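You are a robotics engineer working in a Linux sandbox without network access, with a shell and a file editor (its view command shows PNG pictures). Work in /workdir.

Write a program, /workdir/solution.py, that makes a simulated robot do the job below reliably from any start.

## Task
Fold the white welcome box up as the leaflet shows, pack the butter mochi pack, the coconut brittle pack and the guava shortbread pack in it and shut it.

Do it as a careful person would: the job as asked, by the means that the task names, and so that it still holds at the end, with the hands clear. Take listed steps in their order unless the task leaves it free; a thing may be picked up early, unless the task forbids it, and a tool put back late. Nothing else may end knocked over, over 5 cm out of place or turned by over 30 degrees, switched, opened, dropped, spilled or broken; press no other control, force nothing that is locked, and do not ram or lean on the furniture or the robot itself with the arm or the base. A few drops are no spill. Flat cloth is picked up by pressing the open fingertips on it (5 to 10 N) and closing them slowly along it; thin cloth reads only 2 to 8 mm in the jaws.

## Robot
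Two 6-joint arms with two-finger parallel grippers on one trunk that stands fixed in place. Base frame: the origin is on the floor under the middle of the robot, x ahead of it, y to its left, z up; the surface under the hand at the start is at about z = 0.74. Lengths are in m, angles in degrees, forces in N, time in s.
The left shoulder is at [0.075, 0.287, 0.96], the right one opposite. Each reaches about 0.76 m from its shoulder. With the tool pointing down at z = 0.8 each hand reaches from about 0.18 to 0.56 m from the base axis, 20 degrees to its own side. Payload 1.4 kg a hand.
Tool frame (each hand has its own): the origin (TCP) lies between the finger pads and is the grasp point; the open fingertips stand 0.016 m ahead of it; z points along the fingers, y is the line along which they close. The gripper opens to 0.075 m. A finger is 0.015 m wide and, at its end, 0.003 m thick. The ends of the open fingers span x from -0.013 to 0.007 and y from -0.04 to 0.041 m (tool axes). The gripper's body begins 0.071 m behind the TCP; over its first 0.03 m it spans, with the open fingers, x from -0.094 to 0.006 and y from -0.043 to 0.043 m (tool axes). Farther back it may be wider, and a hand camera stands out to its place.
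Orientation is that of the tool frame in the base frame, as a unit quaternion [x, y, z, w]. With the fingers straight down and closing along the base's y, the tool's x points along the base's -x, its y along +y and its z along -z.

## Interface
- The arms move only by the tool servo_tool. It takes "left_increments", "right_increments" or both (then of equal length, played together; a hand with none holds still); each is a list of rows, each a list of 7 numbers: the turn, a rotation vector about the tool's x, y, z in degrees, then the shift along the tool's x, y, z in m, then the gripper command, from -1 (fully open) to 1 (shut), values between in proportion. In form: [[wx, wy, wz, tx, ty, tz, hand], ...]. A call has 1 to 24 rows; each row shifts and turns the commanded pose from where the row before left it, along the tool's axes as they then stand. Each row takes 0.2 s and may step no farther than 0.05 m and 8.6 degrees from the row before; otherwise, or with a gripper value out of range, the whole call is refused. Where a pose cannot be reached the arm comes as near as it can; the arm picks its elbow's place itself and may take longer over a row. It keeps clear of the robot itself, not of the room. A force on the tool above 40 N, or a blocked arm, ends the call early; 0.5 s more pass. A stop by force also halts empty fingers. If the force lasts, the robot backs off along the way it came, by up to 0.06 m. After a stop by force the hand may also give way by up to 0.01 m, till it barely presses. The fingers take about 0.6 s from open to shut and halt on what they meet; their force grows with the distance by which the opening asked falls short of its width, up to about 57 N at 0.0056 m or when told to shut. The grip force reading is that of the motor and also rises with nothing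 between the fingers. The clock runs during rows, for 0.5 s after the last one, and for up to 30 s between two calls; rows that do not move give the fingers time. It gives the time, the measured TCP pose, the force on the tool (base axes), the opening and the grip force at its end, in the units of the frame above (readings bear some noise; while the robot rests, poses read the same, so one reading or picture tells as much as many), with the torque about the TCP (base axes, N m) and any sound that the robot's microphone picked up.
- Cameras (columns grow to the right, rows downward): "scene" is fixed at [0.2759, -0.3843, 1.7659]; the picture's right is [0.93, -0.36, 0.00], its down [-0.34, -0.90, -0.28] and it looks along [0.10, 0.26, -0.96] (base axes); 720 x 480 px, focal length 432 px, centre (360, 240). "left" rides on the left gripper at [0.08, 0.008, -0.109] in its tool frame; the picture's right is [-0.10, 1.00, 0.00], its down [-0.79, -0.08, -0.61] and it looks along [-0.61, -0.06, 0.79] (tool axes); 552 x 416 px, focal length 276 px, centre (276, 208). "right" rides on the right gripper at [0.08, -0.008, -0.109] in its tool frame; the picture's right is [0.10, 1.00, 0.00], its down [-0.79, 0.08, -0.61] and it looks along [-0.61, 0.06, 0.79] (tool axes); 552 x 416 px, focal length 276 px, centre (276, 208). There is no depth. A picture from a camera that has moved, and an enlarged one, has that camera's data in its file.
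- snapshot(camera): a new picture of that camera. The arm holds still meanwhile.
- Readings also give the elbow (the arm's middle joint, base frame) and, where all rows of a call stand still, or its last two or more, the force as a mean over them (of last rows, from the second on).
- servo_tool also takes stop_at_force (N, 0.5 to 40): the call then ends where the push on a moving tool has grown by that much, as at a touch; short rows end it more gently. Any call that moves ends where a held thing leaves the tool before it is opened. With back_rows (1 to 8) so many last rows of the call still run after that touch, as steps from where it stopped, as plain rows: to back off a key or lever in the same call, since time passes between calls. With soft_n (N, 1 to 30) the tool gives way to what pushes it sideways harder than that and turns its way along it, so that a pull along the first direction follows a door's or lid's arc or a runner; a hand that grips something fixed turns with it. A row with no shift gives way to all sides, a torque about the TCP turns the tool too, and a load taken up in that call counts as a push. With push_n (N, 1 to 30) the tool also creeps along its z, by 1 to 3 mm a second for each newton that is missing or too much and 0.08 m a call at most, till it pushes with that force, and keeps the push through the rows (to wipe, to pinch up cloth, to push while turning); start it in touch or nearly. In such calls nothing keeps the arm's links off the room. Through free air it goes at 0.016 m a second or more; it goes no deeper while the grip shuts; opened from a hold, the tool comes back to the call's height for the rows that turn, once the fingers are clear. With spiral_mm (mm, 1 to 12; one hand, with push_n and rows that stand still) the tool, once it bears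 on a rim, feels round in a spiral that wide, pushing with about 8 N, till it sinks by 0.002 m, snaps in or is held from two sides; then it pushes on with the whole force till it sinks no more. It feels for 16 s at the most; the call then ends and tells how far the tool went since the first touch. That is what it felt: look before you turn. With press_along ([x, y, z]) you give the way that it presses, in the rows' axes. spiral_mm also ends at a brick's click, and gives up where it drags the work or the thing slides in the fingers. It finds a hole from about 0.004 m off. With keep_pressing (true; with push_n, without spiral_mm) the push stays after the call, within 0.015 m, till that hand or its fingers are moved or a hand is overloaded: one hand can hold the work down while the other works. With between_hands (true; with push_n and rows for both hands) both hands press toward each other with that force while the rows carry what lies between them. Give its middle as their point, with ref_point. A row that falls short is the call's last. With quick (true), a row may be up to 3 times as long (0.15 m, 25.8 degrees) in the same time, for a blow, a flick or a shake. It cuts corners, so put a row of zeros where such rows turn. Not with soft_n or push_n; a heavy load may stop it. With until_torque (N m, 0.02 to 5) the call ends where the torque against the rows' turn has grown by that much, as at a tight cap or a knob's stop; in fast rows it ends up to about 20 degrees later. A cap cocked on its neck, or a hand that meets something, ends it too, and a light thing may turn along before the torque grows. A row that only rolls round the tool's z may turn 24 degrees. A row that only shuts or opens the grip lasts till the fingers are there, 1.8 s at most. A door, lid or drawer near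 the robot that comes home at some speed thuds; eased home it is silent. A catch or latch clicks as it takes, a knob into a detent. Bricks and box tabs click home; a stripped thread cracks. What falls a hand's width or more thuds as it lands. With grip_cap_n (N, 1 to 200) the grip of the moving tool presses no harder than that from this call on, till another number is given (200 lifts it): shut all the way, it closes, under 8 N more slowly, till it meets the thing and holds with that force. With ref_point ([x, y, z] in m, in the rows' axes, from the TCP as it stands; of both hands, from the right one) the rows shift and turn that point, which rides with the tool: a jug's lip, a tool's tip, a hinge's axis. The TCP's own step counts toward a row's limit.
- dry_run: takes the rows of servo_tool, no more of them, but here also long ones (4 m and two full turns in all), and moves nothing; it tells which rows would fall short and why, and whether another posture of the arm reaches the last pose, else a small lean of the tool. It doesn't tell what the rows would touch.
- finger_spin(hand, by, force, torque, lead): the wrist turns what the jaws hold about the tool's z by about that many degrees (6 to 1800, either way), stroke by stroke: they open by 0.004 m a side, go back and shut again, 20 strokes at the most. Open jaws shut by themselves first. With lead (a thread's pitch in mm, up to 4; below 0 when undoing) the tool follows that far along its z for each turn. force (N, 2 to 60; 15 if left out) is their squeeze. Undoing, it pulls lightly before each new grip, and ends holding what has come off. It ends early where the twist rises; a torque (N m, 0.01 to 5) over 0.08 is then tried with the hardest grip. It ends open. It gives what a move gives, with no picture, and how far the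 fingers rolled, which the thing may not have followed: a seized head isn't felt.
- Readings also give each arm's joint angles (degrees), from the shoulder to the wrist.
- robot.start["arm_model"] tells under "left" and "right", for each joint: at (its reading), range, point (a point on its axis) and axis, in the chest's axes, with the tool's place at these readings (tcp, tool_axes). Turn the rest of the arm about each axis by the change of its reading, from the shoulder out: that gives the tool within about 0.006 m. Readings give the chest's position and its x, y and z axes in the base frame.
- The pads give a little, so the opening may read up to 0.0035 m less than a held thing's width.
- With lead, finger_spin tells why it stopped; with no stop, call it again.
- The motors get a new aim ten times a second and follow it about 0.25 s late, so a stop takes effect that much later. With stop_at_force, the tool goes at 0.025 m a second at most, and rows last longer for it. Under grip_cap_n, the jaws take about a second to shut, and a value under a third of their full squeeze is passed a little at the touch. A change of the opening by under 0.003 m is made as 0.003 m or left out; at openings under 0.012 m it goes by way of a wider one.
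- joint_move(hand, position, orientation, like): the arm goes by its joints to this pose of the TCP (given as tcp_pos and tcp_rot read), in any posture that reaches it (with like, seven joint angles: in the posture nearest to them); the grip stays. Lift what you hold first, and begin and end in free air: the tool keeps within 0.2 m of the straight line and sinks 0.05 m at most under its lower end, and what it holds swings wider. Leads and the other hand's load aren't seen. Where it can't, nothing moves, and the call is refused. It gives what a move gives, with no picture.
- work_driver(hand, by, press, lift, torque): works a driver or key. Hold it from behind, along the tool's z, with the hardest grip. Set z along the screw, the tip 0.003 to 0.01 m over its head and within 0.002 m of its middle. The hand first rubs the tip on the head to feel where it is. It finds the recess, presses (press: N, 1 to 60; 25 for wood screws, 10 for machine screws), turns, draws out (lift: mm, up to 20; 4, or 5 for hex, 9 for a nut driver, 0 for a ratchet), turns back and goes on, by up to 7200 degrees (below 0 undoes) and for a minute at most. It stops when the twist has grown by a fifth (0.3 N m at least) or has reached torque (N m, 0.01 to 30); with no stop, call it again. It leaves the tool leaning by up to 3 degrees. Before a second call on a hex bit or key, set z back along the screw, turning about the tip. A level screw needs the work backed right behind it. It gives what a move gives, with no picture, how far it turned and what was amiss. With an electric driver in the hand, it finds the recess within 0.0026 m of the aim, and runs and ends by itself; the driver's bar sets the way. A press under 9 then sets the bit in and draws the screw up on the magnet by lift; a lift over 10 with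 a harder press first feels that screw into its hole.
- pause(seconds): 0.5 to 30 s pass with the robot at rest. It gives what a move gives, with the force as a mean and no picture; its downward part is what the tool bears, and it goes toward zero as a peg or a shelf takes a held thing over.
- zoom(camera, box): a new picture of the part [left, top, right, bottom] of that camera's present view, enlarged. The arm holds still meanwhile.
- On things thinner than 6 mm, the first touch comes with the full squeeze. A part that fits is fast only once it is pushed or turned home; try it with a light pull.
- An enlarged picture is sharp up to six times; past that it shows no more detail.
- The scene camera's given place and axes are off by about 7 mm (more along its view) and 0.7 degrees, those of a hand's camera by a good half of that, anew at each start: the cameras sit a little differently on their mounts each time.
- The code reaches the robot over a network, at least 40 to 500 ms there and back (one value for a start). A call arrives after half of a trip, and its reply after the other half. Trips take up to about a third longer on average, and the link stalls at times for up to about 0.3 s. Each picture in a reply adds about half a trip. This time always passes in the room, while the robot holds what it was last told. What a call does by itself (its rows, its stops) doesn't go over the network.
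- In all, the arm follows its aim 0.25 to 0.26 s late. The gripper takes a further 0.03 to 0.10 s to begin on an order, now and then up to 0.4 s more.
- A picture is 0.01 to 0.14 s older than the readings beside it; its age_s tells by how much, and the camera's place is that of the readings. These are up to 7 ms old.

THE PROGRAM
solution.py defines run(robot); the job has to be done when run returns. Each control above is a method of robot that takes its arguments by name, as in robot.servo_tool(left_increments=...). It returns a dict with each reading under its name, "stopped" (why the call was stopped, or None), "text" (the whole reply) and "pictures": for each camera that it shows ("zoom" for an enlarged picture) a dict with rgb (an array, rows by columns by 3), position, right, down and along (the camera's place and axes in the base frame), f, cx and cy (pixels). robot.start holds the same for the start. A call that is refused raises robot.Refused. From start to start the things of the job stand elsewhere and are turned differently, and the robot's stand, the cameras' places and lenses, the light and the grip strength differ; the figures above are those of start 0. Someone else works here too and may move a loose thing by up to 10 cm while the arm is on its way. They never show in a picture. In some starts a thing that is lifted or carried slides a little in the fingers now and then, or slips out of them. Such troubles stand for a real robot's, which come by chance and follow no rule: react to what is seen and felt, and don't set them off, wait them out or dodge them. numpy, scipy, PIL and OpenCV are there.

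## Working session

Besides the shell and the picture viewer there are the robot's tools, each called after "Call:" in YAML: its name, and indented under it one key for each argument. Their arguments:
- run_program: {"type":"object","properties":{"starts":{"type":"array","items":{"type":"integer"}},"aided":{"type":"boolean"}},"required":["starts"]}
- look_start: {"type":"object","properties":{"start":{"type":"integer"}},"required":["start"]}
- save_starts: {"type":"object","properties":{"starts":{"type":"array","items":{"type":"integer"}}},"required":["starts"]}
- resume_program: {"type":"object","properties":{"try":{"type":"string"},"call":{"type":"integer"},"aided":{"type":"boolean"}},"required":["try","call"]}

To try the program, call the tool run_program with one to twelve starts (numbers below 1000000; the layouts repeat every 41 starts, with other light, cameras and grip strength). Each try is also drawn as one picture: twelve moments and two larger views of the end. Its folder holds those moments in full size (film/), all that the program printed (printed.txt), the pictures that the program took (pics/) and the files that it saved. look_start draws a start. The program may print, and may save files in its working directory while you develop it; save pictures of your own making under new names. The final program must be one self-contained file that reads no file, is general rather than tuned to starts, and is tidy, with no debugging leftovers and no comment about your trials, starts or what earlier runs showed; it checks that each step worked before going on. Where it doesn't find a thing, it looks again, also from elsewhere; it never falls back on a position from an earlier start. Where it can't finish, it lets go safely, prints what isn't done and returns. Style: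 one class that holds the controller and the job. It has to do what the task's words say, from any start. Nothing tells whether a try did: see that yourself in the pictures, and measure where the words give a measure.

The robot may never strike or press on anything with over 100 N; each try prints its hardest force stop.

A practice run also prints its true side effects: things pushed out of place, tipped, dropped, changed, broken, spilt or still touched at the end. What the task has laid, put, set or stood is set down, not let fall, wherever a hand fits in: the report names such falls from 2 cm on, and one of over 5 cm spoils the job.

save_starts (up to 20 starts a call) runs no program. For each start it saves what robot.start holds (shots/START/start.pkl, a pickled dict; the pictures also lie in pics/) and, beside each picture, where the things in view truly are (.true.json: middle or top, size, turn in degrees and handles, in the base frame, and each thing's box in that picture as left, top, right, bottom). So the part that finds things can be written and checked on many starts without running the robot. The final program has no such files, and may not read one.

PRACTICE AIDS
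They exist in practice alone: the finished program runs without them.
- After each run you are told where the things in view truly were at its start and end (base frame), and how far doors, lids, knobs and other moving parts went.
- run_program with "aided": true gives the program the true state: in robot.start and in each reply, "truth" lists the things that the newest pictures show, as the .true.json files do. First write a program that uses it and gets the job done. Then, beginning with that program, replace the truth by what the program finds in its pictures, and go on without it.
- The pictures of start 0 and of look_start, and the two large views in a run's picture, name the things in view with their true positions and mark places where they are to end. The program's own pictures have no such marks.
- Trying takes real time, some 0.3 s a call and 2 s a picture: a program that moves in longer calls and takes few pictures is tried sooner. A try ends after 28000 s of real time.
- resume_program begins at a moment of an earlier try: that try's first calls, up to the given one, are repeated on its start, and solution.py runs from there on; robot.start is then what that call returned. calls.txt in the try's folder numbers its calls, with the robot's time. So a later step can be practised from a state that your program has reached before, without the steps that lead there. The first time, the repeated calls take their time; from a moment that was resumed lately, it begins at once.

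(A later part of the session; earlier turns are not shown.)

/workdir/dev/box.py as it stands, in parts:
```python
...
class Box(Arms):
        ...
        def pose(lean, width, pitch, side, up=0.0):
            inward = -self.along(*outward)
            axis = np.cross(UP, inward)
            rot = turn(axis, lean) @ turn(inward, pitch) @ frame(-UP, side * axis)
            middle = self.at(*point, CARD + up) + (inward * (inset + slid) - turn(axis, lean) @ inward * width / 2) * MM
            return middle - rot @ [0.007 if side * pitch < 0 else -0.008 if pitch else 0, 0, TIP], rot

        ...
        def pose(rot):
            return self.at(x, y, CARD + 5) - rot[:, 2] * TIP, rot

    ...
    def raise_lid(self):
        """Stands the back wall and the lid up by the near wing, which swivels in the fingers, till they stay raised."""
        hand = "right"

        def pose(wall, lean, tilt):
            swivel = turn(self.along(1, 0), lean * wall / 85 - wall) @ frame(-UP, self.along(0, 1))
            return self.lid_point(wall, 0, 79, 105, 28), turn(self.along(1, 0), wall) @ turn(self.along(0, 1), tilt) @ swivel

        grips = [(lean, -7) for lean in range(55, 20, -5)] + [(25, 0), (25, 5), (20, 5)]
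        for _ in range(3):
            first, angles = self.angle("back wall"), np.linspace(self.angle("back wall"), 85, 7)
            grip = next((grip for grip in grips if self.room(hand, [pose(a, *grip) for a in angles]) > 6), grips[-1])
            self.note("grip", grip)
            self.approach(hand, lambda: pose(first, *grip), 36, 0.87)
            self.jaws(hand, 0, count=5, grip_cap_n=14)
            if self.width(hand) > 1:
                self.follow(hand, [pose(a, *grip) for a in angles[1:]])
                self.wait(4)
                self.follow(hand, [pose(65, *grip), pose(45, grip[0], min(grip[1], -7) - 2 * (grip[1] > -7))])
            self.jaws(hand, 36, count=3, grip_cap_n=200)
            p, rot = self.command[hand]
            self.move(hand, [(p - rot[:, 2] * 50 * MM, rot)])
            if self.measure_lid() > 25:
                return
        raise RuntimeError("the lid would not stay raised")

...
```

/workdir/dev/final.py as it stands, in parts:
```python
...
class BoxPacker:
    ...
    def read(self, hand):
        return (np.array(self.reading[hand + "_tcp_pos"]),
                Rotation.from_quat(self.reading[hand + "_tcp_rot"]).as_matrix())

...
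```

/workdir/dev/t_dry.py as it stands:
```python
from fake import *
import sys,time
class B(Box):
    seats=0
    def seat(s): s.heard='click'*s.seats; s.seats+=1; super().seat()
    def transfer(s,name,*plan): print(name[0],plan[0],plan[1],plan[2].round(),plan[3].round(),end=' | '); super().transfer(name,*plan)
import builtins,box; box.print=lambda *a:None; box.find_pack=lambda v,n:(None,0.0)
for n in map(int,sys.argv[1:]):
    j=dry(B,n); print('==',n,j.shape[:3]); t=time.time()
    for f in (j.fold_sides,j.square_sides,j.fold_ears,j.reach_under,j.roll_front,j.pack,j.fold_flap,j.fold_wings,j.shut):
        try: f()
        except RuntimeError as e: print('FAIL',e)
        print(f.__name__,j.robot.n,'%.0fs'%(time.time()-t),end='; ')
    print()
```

```bash
cd /workdir/dev; python - <<'E'
def sub(path, a, b):
    s=open(path).read()
    assert s.count(a)==1,(path,a,s.count(a))
    open(path,'w').write(s.replace(a,b))
sub('box.py','pose(45, grip[0], min(grip[1], -7) - 2 * (grip[1] > -7))','pose(45, grip[0], -9)')
E
timeout 500 python t_dry.py 3 2>&1 | tail -5; python build.py && python t_lint.py final.py; cat stub_main.py; cat runner.py | head -80
```

```text
== 3 [ 464. -207.  154.]
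fold_sides 253 4s; square_sides 313 5s; fold_ears 392 6s; reach_under 413 6s; roll_front 546 8s; b right [0, 0, 0] [381.   3. 232.] [ 425. -212.  180.] | c left [12, 0, 0] [549. 100. 164.] [380. -97. 180.] | c right [0, 0, 0] [380. -97. 180.] [ 425. -263.  180.] | g left [24, 0, 0] [527.  26. 184.] [430. -97. 180.] | g right [0, 0, 0] [430. -97. 180.] [ 425. -306.  180.] | pack 649 13s; fold_flap 719 14s; fold_wings 910 19s; shut 1058 21s; 
1717 lines; long: []
unused globals {'hull_lines', 'run'}
unused methods {'work', '__init__'}
unknown attrs set()
unused attrs set()
unused in search {'score'}
import sys; sys.path.insert(0,'/workdir/dev')
from box import *; from runner import *
class J(Dev,Box):
    def steps(s): return [s.get_bearings,s.fold_sides,s.square_sides,s.fold_ears,s.reach_under,s.roll_front,s.pack,s.fold_flap,s.fold_wings,s.shut]
def run(robot):
    j=drive(J,robot)
from eyes import CREASES, PANELS, HANDS, wrap
import sys, pickle, glob, os, numpy as np
np.set_printoptions(precision=1,suppress=True,linewidth=200)
class Proxy:
    def __init__(s,r): s._r=r; s.n=0; s.start=r.start; s.Refused=r.Refused; s.truth={}; s.eat(r.start); s.last=''
    def eat(s,rep):
        for t in rep.get('truth',[]): s.truth[t['name'].replace('white welcome box','').strip() or 'box']=t
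        if 't' in rep: s.t=rep['t']
    def __getattr__(s,k):
        f=getattr(s._r,k)
        def g(**kw):
            s.n+=1; rep=f(**kw); s.eat(rep)
            if 't' in rep and 'right_force' in rep:
                with open('readings.txt','a') as o: print(s.n,k,rep['t'],len(kw.get('right_increments',kw.get('left_increments',[]))),*[rep[h+x] for h in ('right','left') for x in ('_tcp_pos','_joint angles','_force','_grip_width')],rep['stopped'],file=o)
            for pic in rep.get('pictures',{}).values(): s.picture=np.array(pic['rgb'],'u1')
            ex=[l for l in rep.get('text','').split('\n') if k in ('servo_tool','pause') and not l.startswith(tuple(h+x for h in ('left','right') for x in ('_',' joints allow'))+('t:','chest','stops so'))]
            for l in ex:
                l=l.replace('hand out of reach, approached as far as the arm can','').replace('(1 is at the shoulder)','').replace('; the commanded pose is now the measured one','').replace('(the readings are from after the stop)','')
                if 'hardest press' in l: continue
                if l[-50:-30]!=s.last or 'stopped' in l or len(l)<60: print(' >>%d'%s.n,l[:100])
                s.last=l[-50:-30]
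            return rep
        return g
def short(n): return ''.join(w[0] for w in n.split())
class Dev:
    verbose=True
    def note(s,*w):
        if isinstance(w[0],str) and w[0] in HANDS: print(w[1][5:9],end=' ')
        else: print('  ',*w,end='; ')
    def true(s,n): return s.robot.truth.get(n,{}).get('now',0.0)
    def trace(s,name,miss,hand='right'):
        if name is None:
            f=sys._getframe(2); c=f.f_code.co_name
            name=f.f_locals['name'] if c in('bend_over','fold_ear') else 'wall top' if c in('reach_under','roll') else 'descent' if c=='transfer' else 'lid' if c in('raise_lid','swing_lid','tuck','press_lid') else None
        if not s.verbose or name is None: return
        if name=='descent': print('%.0f'%(1000*np.linalg.norm(miss[:2])),end='/'); return
        names={'wall top':('front wall','wall top','inner wall','right side','left side','right front ear','left front ear'),'lid':('back wall','lid','lid flap','right lid wing','left lid wing')}.get(name,(name,)+((CREASES[name][0],) if 'ear' in name else ()))
        a=','.join('%.0f'%s.true(n) for n in names)
        if miss is None: print('| rest',a,s.drift())
        elif isinstance(miss,np.ndarray): print('%s d%.0f F%.0f%s;'%(a,1000*np.linalg.norm(miss),s.force(hand)[2],s.drift()),end=' ')
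        else: print('%d:%s/w%.0f/F%.0f%s%s'%(miss,a,s.width(hand),s.force(hand)[2],s.wrist(hand),s.drift()),end=' ')
        s.record(hand,name)
    def wrist(s,hand):
        q=s.joints(hand); x=s.forward(hand,q)[2][4,0]
        return '/x%de%d'%(1000*x,np.degrees(q[2])) if x>0.56 or np.degrees(q[2])<35 else ''
    def record(s,hand,name): pass
    def truepose(s):
        T=s.robot.truth; return np.r_[np.array(T['box']['centre'][:2])*1000,T['box']['yaw']%360]
    def drift(s):
        b=s.robot.truth['box']; now=np.r_[np.array(b['centre'][:2])*1000,b['yaw']%360]; d=now-getattr(s,'seen',now)
        if np.abs(d).max()<2 and hasattr(s,'seen'): return ''
        s.seen=now; return '<%d,%d,%d>'%tuple(d.round())
    def state(s,tag=''):
        T=s.robot.truth; b=T['box']; s.drift()
        print(tag,'[%d] t%.0f'%(s.robot.n,s.robot.t),b['centre'][:2],b['yaw'],'tilt %d'%b['tilt'] if b['tilt'] else '',' '.join('%s=%.0f'%(short(n),t['now']) for n,t in sorted(T.items()) if abs(t.get('now',0))>1.5))
    cheat=False
    def trueshape(s):
        sh=s.shape.copy(); sh[:3]=s.truepose()
        for k,n in enumerate(CREASES):
            if n in s.robot.truth: sh[3+k]=s.true(n)
        return sh
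    def fit(s,view,loose):
        prior=s.shape.copy(); out=super().fit(view,loose); shape,_,share=out
        if 'box' not in s.robot.truth: true=None; print('  look %.2f'%share,shape.round(),end=';')
        else:
            if s.peek or loose: s.robot.snapshot(camera='scene')
            true=s.trueshape(); d=shape-true; d[2]=wrap(d[2]); print(s.drift(),end='')
            print(' L%s%.0f(%.0f,%.0f,%.0f)'%(view.get('hand','s')[0],100*share,*d[:3]),*['%s=%.0f%+.0f'%(short(n),true[3+k],d[3+k]) for k,n in enumerate(CREASES) if abs(d[3+k])>7 and n not in loose],end=';')
        pickle.dump(dict(views=[{k:v for k,v in view.items() if k not in('light','blue','blind','rgb')}],prior=prior,loose=loose,true=true,found=shape.copy()),open('look%04d.pkl'%s.robot.n,'wb'))
        return out
    peek=False
    def measure(s,hand,spots,ranges,*a):
        super().measure(hand,spots,ranges,*a)
        print(' M',*['%s=%.0f%+.0f'%(short(n),s.true(n),s.angle(n)-s.true(n)) for n in ranges],end=';')
    def spot_packs(s,view):
        seen=super().spot_packs(view)
        pickle.dump(dict(views=[{k:v for k,v in view.items() if k not in('light','blue','blind','rgb')}|{'raw':s.robot.picture}],truth={n:t for n,t in s.robot.truth.items() if 'pack' in n},seen=seen),open('pack%04d.pkl'%s.robot.n,'wb'))
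        for n in seen:
            t=s.robot.truth.get(n); p=s.places[n]
            print(' P%s(%d,%d,%d)'%(n[0],*p[:2],p[2]%180)+('e(%d,%d,%d)'%(*(p[:2]-np.array(t['centre'][:2])*1000),(p[2]-t.get('yaw',0))%180-90) if t else ''),end='')
```

```bash
cd /workdir/dev; cp final.py final_v13.py; cp final.py ../solution.py; python -c "import ast;ast.parse(open('../solution.py').read())"; head -30 ../solution.py; tail -8 ../solution.py
```

```text
"""Fold the welcome box, pack the three packs in it and shut it."""
import itertools

import cv2
import numpy as np
from scipy.optimize import least_squares
from scipy.spatial.transform import Rotation

HANDS = ("left", "right")
UP = np.array([0.0, 0.0, 1.0])
MM = 0.001
TABLE = 0.74
CARD = 3.0                       # thickness of the card, mm
TIP = 0.016                      # the fingertips stand this far ahead of the TCP
JOINTS = [0, 1, 3, 4, 5, 6]      # the readings that belong to real joints
STIFFNESS = np.array([350.0, 400.0, 300.0, 20.0, 22.0, 20.0])   # N m per radian

# Creases of the blank in its own frame (mm; y from the front wall to the lid):
# parent panel, a point on the crease, direction to the free edge, depth of the panel.
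CREASES = {
    "right side": ("base", (86.5, 0), (1, 0), 47.5),
    "left side": ("base", (-86.5, 0), (-1, 0), 47.5),
    "right front ear": ("right side", (110, -88.3), (0, -1), 60),
    "left front ear": ("left side", (-110, -88.3), (0, -1), 60),
    "right back ear": ("right side", (110, 88.3), (0, 1), 55),
    "left back ear": ("left side", (-110, 88.3), (0, 1), 55),
    "front wall": ("base", (0, -91.5), (0, -1), 48.2),
    "wall top": ("front wall", (0, -139.7), (0, -1), 6.7),
    "inner wall": ("wall top", (0, -146.4), (0, -1), 46),
    "back wall": ("base", (0, 91.5), (0, 1), 48.1),
                print("Not done: %s (%s)." % (", ".join(list(stages)[done:]), trouble))
                self.let_go()
                return
        print("The box is folded, packed and shut.")


def run(robot):
    BoxPacker(robot).work()
```

Call:
run_program:
  starts: [118,119,120,121,122,123,124,125,126,127,128,129]

```text
start 118: the program ran to its end; ended at 2230 s after 1500 calls; force stops 3, the hardest at 41 N; side effects: none; picture: runs/121_start118/film.png
truly, at the start (base frame, m): white welcome box middle [0.381, -0.139, 0.741], turned -161.0 degrees; butter mochi pack middle [0.311, 0.163, 0.751], turned 85.0 degrees; white welcome box inside top [0.382, -0.14, 0.743], turned -161.0 degrees; coconut brittle pack middle [0.524, 0.121, 0.749], turned 156.0 degrees; guava shortbread pack middle [0.307, 0.079, 0.75], turned 114.0 degrees; white welcome box front wall middle [0.344, -0.029, 0.741], turned to -0.0 degrees (shut 90.0, open 0.0); white welcome box right side middle [0.277, -0.175, 0.741], turned to 0.0 degrees (shut 90.0, open 0.0); white welcome box right front ear middle [0.239, -0.064, 0.741], turned to -0.0 degrees (shut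 90.0, open 0.0); white welcome box wall top middle [0.335, -0.003, 0.741], turned to -0.0 degrees (shut 90.0, open 0.0); white welcome box inner wall middle [0.326, 0.022, 0.741], turned to 0.0 degrees (shut 90.0, open 0.0); white welcome box left side middle [0.486, -0.103, 0.741], turned to 0.0 degrees (shut 90.0, open 0.0); white welcome box back wall middle [0.419, -0.248, 0.741], turned to -0.0 degrees (shut 90.0, open 0.0); white welcome box left front ear middle [0.447, 0.008, 0.741], turned to -0.0 degrees (shut 90.0, open 0.0); white welcome box right back ear middle [0.314, -0.284, 0.741], turned to 0.0 degrees (shut 90.0, open 0.0); white welcome box left back ear middle [0.523, -0.212, 0.741], turned to 0.0 degrees (shut 90.0, open 0.0); white welcome box lid middle [0.455, -0.353, 0.741], turned to 0.0 degrees (shut 90.0, open 0.0)
truly, at the end (base frame, m): white welcome box middle [0.47, -0.076, 0.741], turned -177.0 degrees; butter mochi pack middle [0.465, -0.032, 0.754], turned -87.0 degrees; white welcome box inside top [0.47, -0.077, 0.743], turned -177.0 degrees; coconut brittle pack middle [0.472, -0.076, 0.752], turned 91.0 degrees; guava shortbread pack middle [0.467, -0.127, 0.753], turned 92.0 degrees; white welcome box right back ear middle [0.414, -0.167, 0.766], turned to 89.4 degrees (shut 90.0, open 0.0); red syrup bottle middle [0.51, -0.615, 0.803], turned -94.0 degrees; white welcome box back wall middle [0.474, -0.168, 0.766], turned to 87.4 degrees (shut 90.0, open 0.0); white welcome box right lid wing middle [0.39, -0.083, 0.771], turned to 96.6 degrees (shut 90.0, open 0.0); blue syrup bottle middle [0.51, -0.697, 0.803], turned -87.0 degrees; white welcome box right side middle [0.383, -0.08, 0.766], turned to 89.5 degrees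 (shut 90.0, open 0.0); white welcome box left back ear middle [0.533, -0.161, 0.765], turned to 89.4 degrees (shut 90.0, open 0.0); white welcome box lid middle [0.47, -0.083, 0.79], turned to 92.3 degrees (shut 90.0, open 0.0)
truly, parts that move: white welcome box front wall turns from 90 (shut) to 0 (open) degrees: -0 at the start, -0 to 90.6 on the way, 89.4 at the end; white welcome box right side turns from 90 (shut) to 0 (open) degrees: 0 at the start, 0 to 159.1 on the way, 89.5 at the end; white welcome box right front ear turns from 90 (shut) to 0 (open) degrees: -0 at the start, -73 to 157.1 on the way, 89.6 at the end; white welcome box wall top turns from 90 (shut) to 0 (open) degrees: -0 at the start, -0 to 97.5 on the way, 92.8 at the end; white welcome box inner wall turns from 90 (shut) to 0 (open) degrees: 0 at the start, 0 to 110 on the way, 86.3 at the end; white welcome box left side turns from 90 (shut) to 0 (open) degrees: 0 at the start, 0 to 161.6 on the way, 90.2 at the end; white welcome box back wall turns from 90 (shut) to 0 (open) degrees: -0 at the start, -0.5 to 90.5 on the way, 87.4 at the end; white welcome box left front ear turns from 90 (shut) to 0 (open) degrees: -0 at the start, -78.9 to 161.1 on the way, 89.6 at the end
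The box is folded, packed and shut.

start 119: the program ran to its end; ended at 2441 s after 1438 calls; force stops 2, the hardest at 40 N; side effects: none; picture: runs/121_start119/film.png
truly, at the start (base frame, m): white welcome box middle [0.527, -0.186, 0.741], turned 168.0 degrees; butter mochi pack middle [0.414, 0.138, 0.751], turned 100.0 degrees; white welcome box inside top [0.527, -0.188, 0.743], turned 168.0 degrees; coconut brittle pack middle [0.603, 0.089, 0.749], turned 126.0 degrees; guava shortbread pack middle [0.43, 0.046, 0.75], turned 110.0 degrees; white welcome box right side middle [0.419, -0.163, 0.741], turned to 0.0 degrees (shut 90.0, open 0.0); white welcome box right front ear middle [0.444, -0.048, 0.741], turned to -0.0 degrees (shut 90.0, open 0.0); white welcome box right back ear middle [0.395, -0.275, 0.741], turned to 0.0 degrees (shut 90.0, open 0.0); white welcome box front wall middle [0.551, -0.073, 0.741], turned to -0.0 degrees (shut 90.0, open 0.0); white welcome box back wall middle [0.503, -0.299, 0.741], turned to -0.0 degrees (shut 90.0, open 0.0); white welcome box wall top middle [0.557, -0.046, 0.741], turned to -0.0 degrees (shut 90.0, open 0.0); white welcome box right lid wing middle [0.38, -0.389, 0.741], turned to 0.0 degrees (shut 90.0, open 0.0); white welcome box inner wall middle [0.563, -0.02, 0.741], turned to 0.0 degrees (shut 90.0, open 0.0); white welcome box lid middle [0.479, -0.407, 0.741], turned to 0.0 degrees (shut 90.0, open 0.0); white welcome box left side middle [0.635, -0.209, 0.741], turned to 0.0 degrees (shut 90.0, open 0.0); white welcome box left front ear middle [0.66, -0.094, 0.741], turned to -0.0 degrees (shut 90.0, open 0.0)
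truly, at the end (base frame, m): white welcome box middle [0.435, -0.075, 0.741], turned -179.0 degrees; butter mochi pack middle [0.429, -0.029, 0.754], turned 91.0 degrees; white welcome box inside top [0.435, -0.077, 0.743], turned -179.0 degrees; coconut brittle pack middle [0.435, -0.077, 0.752], turned 90.0 degrees; guava shortbread pack middle [0.434, -0.127, 0.753], turned 92.0 degrees; white welcome box right back ear middle [0.377, -0.165, 0.766], turned to 89.5 degrees (shut 90.0, open 0.0); white welcome box back wall middle [0.437, -0.168, 0.766], turned to 88.4 degrees (shut 90.0, open 0.0); white welcome box left back ear middle [0.496, -0.163, 0.765], turned to 89.5 degrees (shut 90.0, open 0.0); white welcome box right lid wing middle [0.356, -0.081, 0.768], turned to 97.8 degrees (shut 90.0, open 0.0); white welcome box right side middle [0.348, -0.077, 0.766], turned to 89.5 degrees (shut 90.0, open 0.0); white welcome box lid middle [0.435, -0.082, 0.786], turned to 93.8 degrees (shut 90.0, open 0.0)
truly, parts that move: white welcome box right side turns from 90 (shut) to 0 (open) degrees: 0 at the start, 0 to 160.6 on the way, 89.5 at the end; white welcome box right front ear turns from 90 (shut) to 0 (open) degrees: -0 at the start, -77.8 to 155.3 on the way, 89.6 at the end; white welcome box right back ear turns from 90 (shut) to 0 (open) degrees: 0 at the start, -77.8 to 158.9 on the way, 89.5 at the end; white welcome box front wall turns from 90 (shut) to 0 (open) degrees: -0 at the start, -0 to 91.1 on the way, 89.4 at the end; white welcome box back wall turns from 90 (shut) to 0 (open) degrees: -0 at the start, -0.1 to 90.5 on the way, 88.4 at the end; white welcome box wall top turns from 90 (shut) to 0 (open) degrees: -0 at the start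, -0.1 to 98.3 on the way, 92.6 at the end; white welcome box right lid wing turns from 90 (shut) to 0 (open) degrees: 0 at the start, 0 to 169.2 on the way, 97.8 at the end; white welcome box inner wall turns from 90 (shut) to 0 (open) degrees: 0 at the start, 0 to 109.9 on the way, 86.6 at the end
The box is folded, packed and shut.

start 120: the program ran to its end; ended at 2086 s after 1369 calls; force stops 0; side effects: none; picture: runs/121_start120/film.png
truly, at the start (base frame, m): white welcome box middle [0.428, -0.165, 0.741], turned -177.0 degrees; butter mochi pack middle [0.37, 0.243, 0.751], turned 86.0 degrees; white welcome box inside top [0.428, -0.167, 0.743], turned -177.0 degrees; coconut brittle pack middle [0.307, 0.096, 0.749], turned -17.0 degrees; guava shortbread pack middle [0.527, 0.131, 0.75], turned -75.0 degrees; white welcome box right side middle [0.317, -0.171, 0.741], turned to 0.0 degrees (shut 90.0, open 0.0); white welcome box right front ear middle [0.312, -0.053, 0.741], turned to -0.0 degrees (shut 90.0, open 0.0); white welcome box front wall middle [0.422, -0.05, 0.741], turned to -0.0 degrees (shut 90.0, open 0.0); white welcome box wall top middle [0.421, -0.022, 0.741], turned to -0.0 degrees (shut 90.0, open 0.0); white welcome box right back ear middle [0.323, -0.286, 0.741], turned to 0.0 degrees (shut 90.0, open 0.0); white welcome box inner wall middle [0.42, 0.005, 0.741], turned to 0.0 degrees (shut 90.0, open 0.0); white welcome box back wall middle [0.433, -0.281, 0.741], turned to -0.0 degrees (shut 90.0, open 0.0); white welcome box left side middle [0.538, -0.16, 0.741], turned to 0.0 degrees (shut 90.0, open 0.0); white welcome box left front ear middle [0.532, -0.043, 0.741], turned to -0.0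 degrees (shut 90.0, open 0.0); white welcome box right lid wing middle [0.338, -0.399, 0.741], turned to 0.0 degrees (shut 90.0, open 0.0); white welcome box left back ear middle [0.543, -0.275, 0.741], turned to 0.0 degrees (shut 90.0, open 0.0)
truly, at the end (base frame, m): white welcome box middle [0.455, -0.086, 0.741], turned 179.0 degrees; butter mochi pack middle [0.452, -0.04, 0.754], turned 89.0 degrees; coconut brittle pack middle [0.452, -0.087, 0.752], turned -91.0 degrees; guava shortbread pack middle [0.452, -0.137, 0.753], turned -91.0 degrees; red syrup bottle middle [0.51, -0.565, 0.803], turned -94.0 degrees; white welcome box right back ear middle [0.394, -0.174, 0.766], turned to 89.4 degrees (shut 90.0, open 0.0); white welcome box back wall middle [0.453, -0.179, 0.766], turned to 87.3 degrees (shut 90.0, open 0.0); blue syrup bottle middle [0.51, -0.647, 0.803], turned -87.0 degrees; white welcome box right lid wing middle [0.375, -0.089, 0.772], turned to 98.6 degrees (shut 90.0, open 0.0); white welcome box right side middle [0.368, -0.085, 0.766], turned to 89.6 degrees (shut 90.0, open 0.0); white welcome box left back ear middle [0.513, -0.176, 0.765], turned to 89.4 degrees (shut 90.0, open 0.0); white welcome box lid middle [0.454, -0.093, 0.791], turned to 91.7 degrees (shut 90.0, open 0.0)
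truly, parts that move: white welcome box right side turns from 90 (shut) to 0 (open) degrees: 0 at the start, 0 to 160.2 on the way, 89.6 at the end; white welcome box right front ear turns from 90 (shut) to 0 (open) degrees: -0 at the start, -76.5 to 155.2 on the way, 89.6 at the end; white welcome box front wall turns from 90 (shut) to 0 (open) degrees: -0 at the start, -0 to 91.1 on the way, 89.4 at the end; white welcome box wall top turns from 90 (shut) to 0 (open) degrees: -0 at the start, -0 to 98.3 on the way, 92.9 at the end; white welcome box right back ear turns from 90 (shut) to 0 (open) degrees: 0 at the start, -76.5 to 156.2 on the way, 89.4 at the end; white welcome box inner wall turns from 90 (shut) to 0 (open) degrees: 0 at the start, 0 to 109.7 on the way, 86.3 at the end; white welcome box back wall turns from 90 (shut) to 0 (open) degrees: -0 at the start, -0.7 to 90.5 on the way, 87.3 at the end; white welcome box left side turns from 90 (shut) to 0 (open) degrees: 0 at the start, 0 to 154.4 on the way, 90.2 at the end
The box is folded, packed and shut.

start 121: the program ran to its end; ended at 2391 s after 1512 calls; force stops 1, the hardest at 40 N; side effects: none; picture: runs/121_start121/film.png
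truly, at the start (base frame, m): white welcome box middle [0.416, -0.213, 0.741], turned 159.0 degrees; butter mochi pack middle [0.416, 0.111, 0.751], turned 86.0 degrees; white welcome box inside top [0.415, -0.214, 0.743], turned 159.0 degrees; coconut brittle pack middle [0.288, 0.004, 0.749], turned -131.0 degrees; guava shortbread pack middle [0.477, 0.033, 0.75], turned -90.0 degrees; white welcome box right side middle [0.313, -0.173, 0.741], turned to 0.0 degrees (shut 90.0, open 0.0); white welcome box right back ear middle [0.272, -0.281, 0.741], turned to 0.0 degrees (shut 90.0, open 0.0); white welcome box back wall middle [0.375, -0.321, 0.741], turned to -0.0 degrees (shut 90.0, open 0.0); white welcome box right front ear middle [0.354, -0.064, 0.741], turned to -0.0 degrees (shut 90.0, open 0.0); white welcome box right lid wing middle [0.24, -0.391, 0.741], turned to 0.0 degrees (shut 90.0, open 0.0); white welcome box front wall middle [0.457, -0.104, 0.741], turned to -0.0 degrees (shut 90.0, open 0.0); white welcome box lid middle [0.336, -0.424, 0.741], turned to 0.0 degrees (shut 90.0, open 0.0); white welcome box left side middle [0.519, -0.252, 0.741], turned to 0.0 degrees (shut 90.0, open 0.0); white welcome box left back ear middle [0.478, -0.359, 0.741], turned to 0.0 degrees (shut 90.0, open 0.0); white welcome box wall top middle [0.467, -0.079, 0.741], turned to -0.0 degrees (shut 90.0, open 0.0); white welcome box inner wall middle [0.476, -0.054, 0.741], turned to 0.0 degrees (shut 90.0, open 0.0)
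truly, at the end (base frame, m): white welcome box middle [0.44, -0.124, 0.741], turned 179.0 degrees; butter mochi pack middle [0.441, -0.083, 0.754], turned 86.0 degrees; white welcome box inside top [0.44, -0.126, 0.743], turned 179.0 degrees; coconut brittle pack middle [0.439, -0.126, 0.752], turned -95.0 degrees; guava shortbread pack middle [0.437, -0.177, 0.753], turned -93.0 degrees; white welcome box right back ear middle [0.379, -0.212, 0.765], turned to 89.5 degrees (shut 90.0, open 0.0); white welcome box back wall middle [0.438, -0.217, 0.766], turned to 87.3 degrees (shut 90.0, open 0.0); white welcome box right lid wing middle [0.36, -0.126, 0.774], turned to 96.6 degrees (shut 90.0, open 0.0); white welcome box right side middle [0.353, -0.123, 0.766], turned to 89.9 degrees (shut 90.0, open 0.0); white welcome box left back ear middle [0.497, -0.214, 0.765], turned to 89.4 degrees (shut 90.0, open 0.0); white welcome box lid middle [0.44, -0.132, 0.792], turned to 91.0 degrees (shut 90.0, open 0.0); red syrup bottle middle [0.51, -0.665, 0.803], turned -94.0 degrees; white welcome box left lid wing middle [0.519, -0.129, 0.774], turned to 98.6 degrees (shut 90.0, open 0.0)
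truly, parts that move: white welcome box right side turns from 90 (shut) to 0 (open) degrees: 0 at the start, 0 to 160.9 on the way, 89.9 at the end; white welcome box right back ear turns from 90 (shut) to 0 (open) degrees: 0 at the start, -78.7 to 160.8 on the way, 89.5 at the end; white welcome box back wall turns from 90 (shut) to 0 (open) degrees: -0 at the start, -0.4 to 90.5 on the way, 87.3 at the end; white welcome box right front ear turns from 90 (shut) to 0 (open) degrees: -0 at the start, -78.8 to 155.8 on the way, 89.6 at the end; white welcome box right lid wing turns from 90 (shut) to 0 (open) degrees: 0 at the start, 0 to 167.8 on the way, 96.6 at the end; white welcome box front wall turns from 90 (shut) to 0 (open) degrees: -0 at the start, -0 to 90.8 on the way, 89.4 at the end; white welcome box lid turns from 90 (shut) to 0 (open) degrees: 0 at the start, -2.1 to 91 on the way, 91 at the end; white welcome box left side turns from 90 (shut) to 0 (open) degrees: 0 at the start, 0 to 161.6 on the way, 90.4 at the end
The box is folded, packed and shut.

start 122: the program ran to its end; ended at 2382 s after 1494 calls; force stops 0; side effects: none; picture: runs/121_start122/film.png
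truly, at the start (base frame, m): white welcome box middle [0.496, -0.086, 0.741], turned -165.0 degrees; butter mochi pack middle [0.45, 0.185, 0.751], turned -106.0 degrees; white welcome box inside top [0.496, -0.088, 0.743], turned -165.0 degrees; coconut brittle pack middle [0.607, 0.229, 0.749], turned -84.0 degrees; guava shortbread pack middle [0.621, 0.159, 0.75], turned -93.0 degrees; white welcome box right side middle [0.389, -0.115, 0.741], turned to 0.0 degrees (shut 90.0, open 0.0); white welcome box inner wall middle [0.452, 0.078, 0.741], turned to 0.0 degrees (shut 90.0, open 0.0); white welcome box right front ear middle [0.359, -0.001, 0.741], turned to -0.0 degrees (shut 90.0, open 0.0); white welcome box wall top middle [0.459, 0.052, 0.741], turned to -0.0 degrees (shut 90.0, open 0.0); white welcome box right back ear middle [0.419, -0.226, 0.741], turned to 0.0 degrees (shut 90.0, open 0.0); white welcome box front wall middle [0.466, 0.026, 0.741], turned to -0.0 degrees (shut 90.0, open 0.0); white welcome box back wall middle [0.525, -0.198, 0.741], turned to -0.0 degrees (shut 90.0, open 0.0); white welcome box left front ear middle [0.572, 0.056, 0.741], turned to -0.0 degrees (shut 90.0, open 0.0); white welcome box right lid wing middle [0.457, -0.334, 0.741], turned to 0.0 degrees (shut 90.0, open 0.0); white welcome box left side middle [0.603, -0.058, 0.741], turned to 0.0 degrees (shut 90.0, open 0.0); white welcome box lid middle [0.554, -0.305, 0.741], turned to 0.0 degrees (shut 90.0, open 0.0)
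truly, at the end (base frame, m): white welcome box middle [0.433, -0.037, 0.741], turned -178.0 degrees; butter mochi pack middle [0.43, 0.009, 0.754], turned -90.0 degrees; white welcome box inside top [0.433, -0.038, 0.743], turned -178.0 degrees; coconut brittle pack middle [0.433, -0.035, 0.752], turned -88.0 degrees; guava shortbread pack middle [0.435, -0.086, 0.753], turned -87.0 degrees; white welcome box right back ear middle [0.377, -0.127, 0.766], turned to 89.4 degrees (shut 90.0, open 0.0); white welcome box back wall middle [0.437, -0.129, 0.766], turned to 87.5 degrees (shut 90.0, open 0.0); red syrup bottle middle [0.61, -0.565, 0.803], turned -94.0 degrees; white welcome box left back ear middle [0.496, -0.122, 0.765], turned to 89.4 degrees (shut 90.0, open 0.0); white welcome box right lid wing middle [0.354, -0.044, 0.77], turned to 97.5 degrees (shut 90.0, open 0.0); white welcome box right side middle [0.347, -0.04, 0.766], turned to 89.6 degrees (shut 90.0, open 0.0); white welcome box right front ear middle [0.372, 0.049, 0.766], turned to 89.6 degrees (shut 90.0, open 0.0); white welcome box lid middle [0.433, -0.044, 0.788], turned to 93.4 degrees (shut 90.0, open 0.0); white welcome box wall top middle [0.429, 0.052, 0.789], turned to 93.8 degrees (shut 90.0, open 0.0)
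truly, parts that move: white welcome box right side turns from 90 (shut) to 0 (open) degrees: 0 at the start, 0 to 159.6 on the way, 89.6 at the end; white welcome box inner wall turns from 90 (shut) to 0 (open) degrees: 0 at the start, 0 to 108 on the way, 85.3 at the end; white welcome box right front ear turns from 90 (shut) to 0 (open) degrees: -0 at the start, -74.4 to 156.6 on the way, 89.6 at the end; white welcome box wall top turns from 90 (shut) to 0 (open) degrees: -0 at the start, -0 to 97.6 on the way, 93.8 at the end; white welcome box right back ear turns from 90 (shut) to 0 (open) degrees: 0 at the start, -74.3 to 159.8 on the way, 89.4 at the end; white welcome box front wall turns from 90 (shut) to 0 (open) degrees: -0 at the start, -0 to 90.7 on the way, 89.4 at the end; white welcome box back wall turns from 90 (shut) to 0 (open) degrees: -0 at the start, -0.1 to 90.6 on the way, 87.5 at the end; white welcome box left front ear turns from 90 (shut) to 0 (open) degrees: -0 at the start, -78.9 to 162.2 on the way, 89.6 at the end
The box is folded, packed and shut.

start 123: the program ran to its end; ended at 2425 s after 1540 calls; force stops 1, the hardest at 40 N; side effects: none; picture: runs/121_start123/film.png
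truly, at the start (base frame, m): white welcome box middle [0.503, -0.211, 0.741], turned 170.0 degrees; butter mochi pack middle [0.438, 0.161, 0.751], turned 90.0 degrees; white welcome box inside top [0.503, -0.213, 0.743], turned 170.0 degrees; coconut brittle pack middle [0.566, 0.03, 0.749], turned -109.0 degrees; guava shortbread pack middle [0.418, 0.014, 0.75], turned 0.0 degrees; white welcome box right side middle [0.394, -0.192, 0.741], turned to 0.0 degrees (shut 90.0, open 0.0); white welcome box right front ear middle [0.414, -0.076, 0.741], turned to -0.0 degrees (shut 90.0, open 0.0); white welcome box right back ear middle [0.374, -0.306, 0.741], turned to 0.0 degrees (shut 90.0, open 0.0); white welcome box inner wall middle [0.532, -0.043, 0.741], turned to 0.0 degrees (shut 90.0, open 0.0); white welcome box wall top middle [0.527, -0.07, 0.741], turned to -0.0 degrees (shut 90.0, open 0.0); white welcome box front wall middle [0.523, -0.097, 0.741], turned to -0.0 degrees (shut 90.0, open 0.0); white welcome box back wall middle [0.483, -0.325, 0.741], turned to -0.0 degrees (shut 90.0, open 0.0); white welcome box right lid wing middle [0.364, -0.42, 0.741], turned to 0.0 degrees (shut 90.0, open 0.0); white welcome box lid middle [0.464, -0.434, 0.741], turned to 0.0 degrees (shut 90.0, open 0.0); white welcome box left side middle [0.612, -0.23, 0.741], turned to 0.0 degrees (shut 90.0, open 0.0); white welcome box left front ear middle [0.632, -0.114, 0.741], turned to -0.0 degrees (shut 90.0, open 0.0)
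truly, at the end (base frame, m): white welcome box middle [0.434, -0.107, 0.741], turned -179.0 degrees; butter mochi pack middle [0.433, -0.062, 0.754], turned 91.0 degrees; white welcome box inside top [0.434, -0.108, 0.743], turned -179.0 degrees; coconut brittle pack middle [0.432, -0.106, 0.752], turned -89.0 degrees; guava shortbread pack middle [0.434, -0.158, 0.753], turned -88.0 degrees; white welcome box right back ear middle [0.376, -0.196, 0.766], turned to 89.4 degrees (shut 90.0, open 0.0); white welcome box back wall middle [0.436, -0.199, 0.766], turned to 87.5 degrees (shut 90.0, open 0.0); white welcome box right lid wing middle [0.355, -0.112, 0.768], turned to 98.3 degrees (shut 90.0, open 0.0); white welcome box right side middle [0.348, -0.108, 0.766], turned to 89.5 degrees (shut 90.0, open 0.0); white welcome box left back ear middle [0.495, -0.194, 0.765], turned to 89.4 degrees (shut 90.0, open 0.0); white welcome box lid middle [0.434, -0.114, 0.787], turned to 94.1 degrees (shut 90.0, open 0.0); white welcome box left lid wing middle [0.514, -0.11, 0.768], turned to 98.3 degrees (shut 90.0, open 0.0)
truly, parts that move: white welcome box right side turns from 90 (shut) to 0 (open) degrees: 0 at the start, 0 to 160.3 on the way, 89.5 at the end; white welcome box right front ear turns from 90 (shut) to 0 (open) degrees: -0 at the start, -76.8 to 155 on the way, 89.6 at the end; white welcome box right back ear turns from 90 (shut) to 0 (open) degrees: 0 at the start, -76.7 to 157.3 on the way, 89.4 at the end; white welcome box inner wall turns from 90 (shut) to 0 (open) degrees: 0 at the start, 0 to 109.9 on the way, 86.8 at the end; white welcome box wall top turns from 90 (shut) to 0 (open) degrees: -0 at the start, -0 to 98.4 on the way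, 92.3 at the end; white welcome box front wall turns from 90 (shut) to 0 (open) degrees: -0 at the start, -0 to 90.9 on the way, 89.4 at the end; white welcome box back wall turns from 90 (shut) to 0 (open) degrees: -0 at the start, -0.1 to 90.5 on the way, 87.5 at the end; white welcome box right lid wing turns from 90 (shut) to 0 (open) degrees: 0 at the start, 0 to 170.4 on the way, 98.3 at the end
The box is folded, packed and shut.

start 124: the program ran to its end; ended at 2174 s after 1430 calls; force stops 0; side effects: none; picture: runs/121_start124/film.png
truly, at the start (base frame, m): white welcome box middle [0.462, -0.087, 0.741], turned 145.0 degrees; butter mochi pack middle [0.425, 0.216, 0.751], turned -94.0 degrees; white welcome box inside top [0.461, -0.088, 0.743], turned 145.0 degrees; coconut brittle pack middle [0.582, 0.191, 0.749], turned 171.0 degrees; guava shortbread pack middle [0.419, 0.141, 0.75], turned -91.0 degrees; white welcome box right back ear middle [0.306, -0.119, 0.741], turned to 0.0 degrees (shut 90.0, open 0.0); white welcome box back wall middle [0.397, -0.182, 0.741], turned to -0.0 degrees (shut 90.0, open 0.0); white welcome box right lid wing middle [0.249, -0.218, 0.741], turned to 0.0 degrees (shut 90.0, open 0.0); white welcome box right side middle [0.371, -0.024, 0.741], turned to 0.0 degrees (shut 90.0, open 0.0); white welcome box lid middle [0.334, -0.273, 0.741], turned to 0.0 degrees (shut 90.0, open 0.0); white welcome box right front ear middle [0.438, 0.073, 0.741], turned to -0.0 degrees (shut 90.0, open 0.0); white welcome box left back ear middle [0.488, -0.245, 0.741], turned to 0.0 degrees (shut 90.0, open 0.0); white welcome box left lid wing middle [0.415, -0.333, 0.741], turned to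 0.0 degrees (shut 90.0, open 0.0); white welcome box lid flap middle [0.274, -0.36, 0.741], turned to 0.0 degrees (shut 90.0, open 0.0); white welcome box left side middle [0.553, -0.15, 0.741], turned to 0.0 degrees (shut 90.0, open 0.0); white welcome box front wall middle [0.528, 0.008, 0.741], turned to -0.0 degrees (shut 90.0, open 0.0)
truly, at the end (base frame, m): white welcome box middle [0.438, -0.068, 0.741], turned -180.0 degrees; butter mochi pack middle [0.438, -0.023, 0.754], turned -91.0 degrees; white welcome box inside top [0.438, -0.07, 0.743], turned -180.0 degrees; coconut brittle pack middle [0.439, -0.071, 0.752], turned 90.0 degrees; guava shortbread pack middle [0.438, -0.121, 0.753], turned -90.0 degrees; white welcome box right back ear middle [0.378, -0.157, 0.766], turned to 89.4 degrees (shut 90.0, open 0.0); white welcome box back wall middle [0.438, -0.161, 0.766], turned to 87.5 degrees (shut 90.0, open 0.0); red syrup bottle middle [0.56, -0.565, 0.803], turned -94.0 degrees; white welcome box left back ear middle [0.498, -0.156, 0.765], turned to 89.5 degrees (shut 90.0, open 0.0); white welcome box right lid wing middle [0.359, -0.073, 0.768], turned to 97.5 degrees (shut 90.0, open 0.0); white welcome box right side middle [0.351, -0.068, 0.766], turned to 89.5 degrees (shut 90.0, open 0.0); blue syrup bottle middle [0.56, -0.647, 0.803], turned -87.0 degrees; white welcome box lid middle [0.438, -0.075, 0.787], turned to 94.1 degrees (shut 90.0, open 0.0)
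truly, parts that move: white welcome box right back ear turns from 90 (shut) to 0 (open) degrees: 0 at the start, -74.5 to 157.7 on the way, 89.4 at the end; white welcome box back wall turns from 90 (shut) to 0 (open) degrees: -0 at the start, -0.7 to 90.5 on the way, 87.5 at the end; white welcome box right lid wing turns from 90 (shut) to 0 (open) degrees: 0 at the start, 0 to 168.4 on the way, 97.5 at the end; white welcome box right side turns from 90 (shut) to 0 (open) degrees: 0 at the start, 0 to 159.6 on the way, 89.5 at the end; white welcome box lid turns from 90 (shut) to 0 (open) degrees: 0 at the start, -1.6 to 94.1 on the way, 94.1 at the end; white welcome box right front ear turns from 90 (shut) to 0 (open) degrees: -0 at the start, -74.5 to 158.4 on the way, 89.6 at the end; white welcome box left back ear turns from 90 (shut) to 0 (open) degrees: 0 at the start, -78.2 to 159.6 on the way, 89.5 at the end; white welcome box left lid wing turns from 90 (shut) to 0 (open) degrees: 0 at the start, 0 to 167.1 on the way, 96.7 at the end
The box is folded, packed and shut.

start 125: the program ran to its end; ended at 2438 s after 1498 calls; force stops 0; side effects: none; picture: runs/121_start125/film.png
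truly, at the start (base frame, m): white welcome box middle [0.478, -0.1, 0.741], turned 169.0 degrees; butter mochi pack middle [0.445, 0.218, 0.751], turned -91.0 degrees; white welcome box inside top [0.478, -0.102, 0.743], turned 169.0 degrees; coconut brittle pack middle [0.611, 0.229, 0.749], turned -109.0 degrees; guava shortbread pack middle [0.529, 0.146, 0.75], turned -87.0 degrees; white welcome box right side middle [0.369, -0.078, 0.741], turned to 0.0 degrees (shut 90.0, open 0.0); white welcome box right front ear middle [0.392, 0.037, 0.741], turned to -0.0 degrees (shut 90.0, open 0.0); white welcome box right back ear middle [0.347, -0.191, 0.741], turned to 0.0 degrees (shut 90.0, open 0.0); white welcome box inner wall middle [0.511, 0.067, 0.741], turned to 0.0 degrees (shut 90.0, open 0.0); white welcome box wall top middle [0.506, 0.041, 0.741], turned to -0.0 degrees (shut 90.0, open 0.0); white welcome box front wall middle [0.501, 0.014, 0.741], turned to -0.0 degrees (shut 90.0, open 0.0); white welcome box back wall middle [0.455, -0.213, 0.741], turned to -0.0 degrees (shut 90.0, open 0.0); white welcome box right lid wing middle [0.334, -0.305, 0.741], turned to 0.0 degrees (shut 90.0, open 0.0); white welcome box lid middle [0.434, -0.322, 0.741], turned to 0.0 degrees (shut 90.0, open 0.0); white welcome box left side middle [0.587, -0.121, 0.741], turned to 0.0 degrees (shut 90.0, open 0.0); white welcome box left back ear middle [0.564, -0.234, 0.741], turned to 0.0 degrees (shut 90.0, open 0.0)
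truly, at the end (base frame, m): white welcome box middle [0.426, -0.051, 0.741], turned -179.0 degrees; butter mochi pack middle [0.429, -0.006, 0.754], turned -91.0 degrees; white welcome box inside top [0.426, -0.052, 0.743], turned -179.0 degrees; coconut brittle pack middle [0.426, -0.049, 0.752], turned -90.0 degrees; guava shortbread pack middle [0.426, -0.101, 0.753], turned -88.0 degrees; white welcome box right back ear middle [0.368, -0.14, 0.766], turned to 89.4 degrees (shut 90.0, open 0.0); white welcome box back wall middle [0.428, -0.143, 0.766], turned to 87.3 degrees (shut 90.0, open 0.0); white welcome box left back ear middle [0.488, -0.138, 0.765], turned to 89.4 degrees (shut 90.0, open 0.0); white welcome box right lid wing middle [0.347, -0.056, 0.772], turned to 97.0 degrees (shut 90.0, open 0.0); white welcome box right side middle [0.339, -0.053, 0.766], turned to 89.5 degrees (shut 90.0, open 0.0); red syrup bottle middle [0.61, -0.565, 0.803], turned -94.0 degrees; white welcome box lid middle [0.426, -0.058, 0.791], turned to 91.7 degrees (shut 90.0, open 0.0)
truly, parts that move: white welcome box right side turns from 90 (shut) to 0 (open) degrees: 0 at the start, 0 to 160.6 on the way, 89.5 at the end; white welcome box right front ear turns from 90 (shut) to 0 (open) degrees: -0 at the start, -77.7 to 155.5 on the way, 89.6 at the end; white welcome box right back ear turns from 90 (shut) to 0 (open) degrees: 0 at the start, -77.6 to 161.3 on the way, 89.4 at the end; white welcome box inner wall turns from 90 (shut) to 0 (open) degrees: 0 at the start, 0 to 109.6 on the way, 86.7 at the end; white welcome box wall top turns from 90 (shut) to 0 (open) degrees: -0 at the start, -0 to 97.6 on the way, 92.4 at the end; white welcome box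 front wall turns from 90 (shut) to 0 (open) degrees: -0 at the start, -0 to 90.6 on the way, 89.4 at the end; white welcome box back wall turns from 90 (shut) to 0 (open) degrees: -0 at the start, -0.6 to 90.6 on the way, 87.3 at the end; white welcome box right lid wing turns from 90 (shut) to 0 (open) degrees: 0 at the start, 0 to 167.5 on the way, 97 at the end
The box is folded, packed and shut.

start 126: the program ran to its end; ended at 2384 s after 1488 calls; force stops 0; side effects: none; picture: runs/121_start126/film.png
truly, at the start (base frame, m): white welcome box middle [0.464, -0.207, 0.741], turned 154.0 degrees; butter mochi pack middle [0.381, 0.003, 0.751], turned 142.0 degrees; white welcome box inside top [0.463, -0.209, 0.743], turned 154.0 degrees; coconut brittle pack middle [0.549, 0.1, 0.749], turned -106.0 degrees; guava shortbread pack middle [0.527, 0.026, 0.75], turned 94.0 degrees; white welcome box right side middle [0.364, -0.159, 0.741], turned to 0.0 degrees (shut 90.0, open 0.0); white welcome box right back ear middle [0.314, -0.263, 0.741], turned to 0.0 degrees (shut 90.0, open 0.0); white welcome box right front ear middle [0.416, -0.053, 0.741], turned to -0.0 degrees (shut 90.0, open 0.0); white welcome box back wall middle [0.413, -0.312, 0.741], turned to 0.0 degrees (shut 90.0, open 0.0); white welcome box right lid wing middle [0.273, -0.37, 0.741], turned to 0.0 degrees (shut 90.0, open 0.0); white welcome box front wall middle [0.514, -0.103, 0.741], turned to -0.0 degrees (shut 90.0, open 0.0); white welcome box lid middle [0.365, -0.411, 0.741], turned to 0.0 degrees (shut 90.0, open 0.0); white welcome box wall top middle [0.526, -0.078, 0.741], turned to -0.0 degrees (shut 90.0, open 0.0); white welcome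 box inner wall middle [0.538, -0.054, 0.741], turned to -0.0 degrees (shut 90.0, open 0.0); white welcome box left side middle [0.563, -0.256, 0.741], turned to 0.0 degrees (shut 90.0, open 0.0); white welcome box left back ear middle [0.513, -0.359, 0.741], turned to 0.0 degrees (shut 90.0, open 0.0)
truly, at the end (base frame, m): white welcome box middle [0.434, -0.119, 0.741], turned -179.0 degrees; butter mochi pack middle [0.429, -0.075, 0.754], turned 92.0 degrees; white welcome box inside top [0.434, -0.121, 0.743], turned -179.0 degrees; coconut brittle pack middle [0.431, -0.12, 0.752], turned -87.0 degrees; guava shortbread pack middle [0.432, -0.17, 0.753], turned 92.0 degrees; white welcome box right back ear middle [0.377, -0.209, 0.766], turned to 89.4 degrees (shut 90.0, open 0.0); white welcome box back wall middle [0.436, -0.212, 0.766], turned to 87.4 degrees (shut 90.0, open 0.0); white welcome box right lid wing middle [0.355, -0.125, 0.77], turned to 98.3 degrees (shut 90.0, open 0.0); white welcome box right side middle [0.348, -0.121, 0.766], turned to 89.6 degrees (shut 90.0, open 0.0); white welcome box left back ear middle [0.496, -0.206, 0.765], turned to 89.4 degrees (shut 90.0, open 0.0); white welcome box lid middle [0.434, -0.126, 0.789], turned to 93.2 degrees (shut 90.0, open 0.0); white welcome box left lid wing middle [0.514, -0.121, 0.77], turned to 97.9 degrees (shut 90.0, open 0.0)
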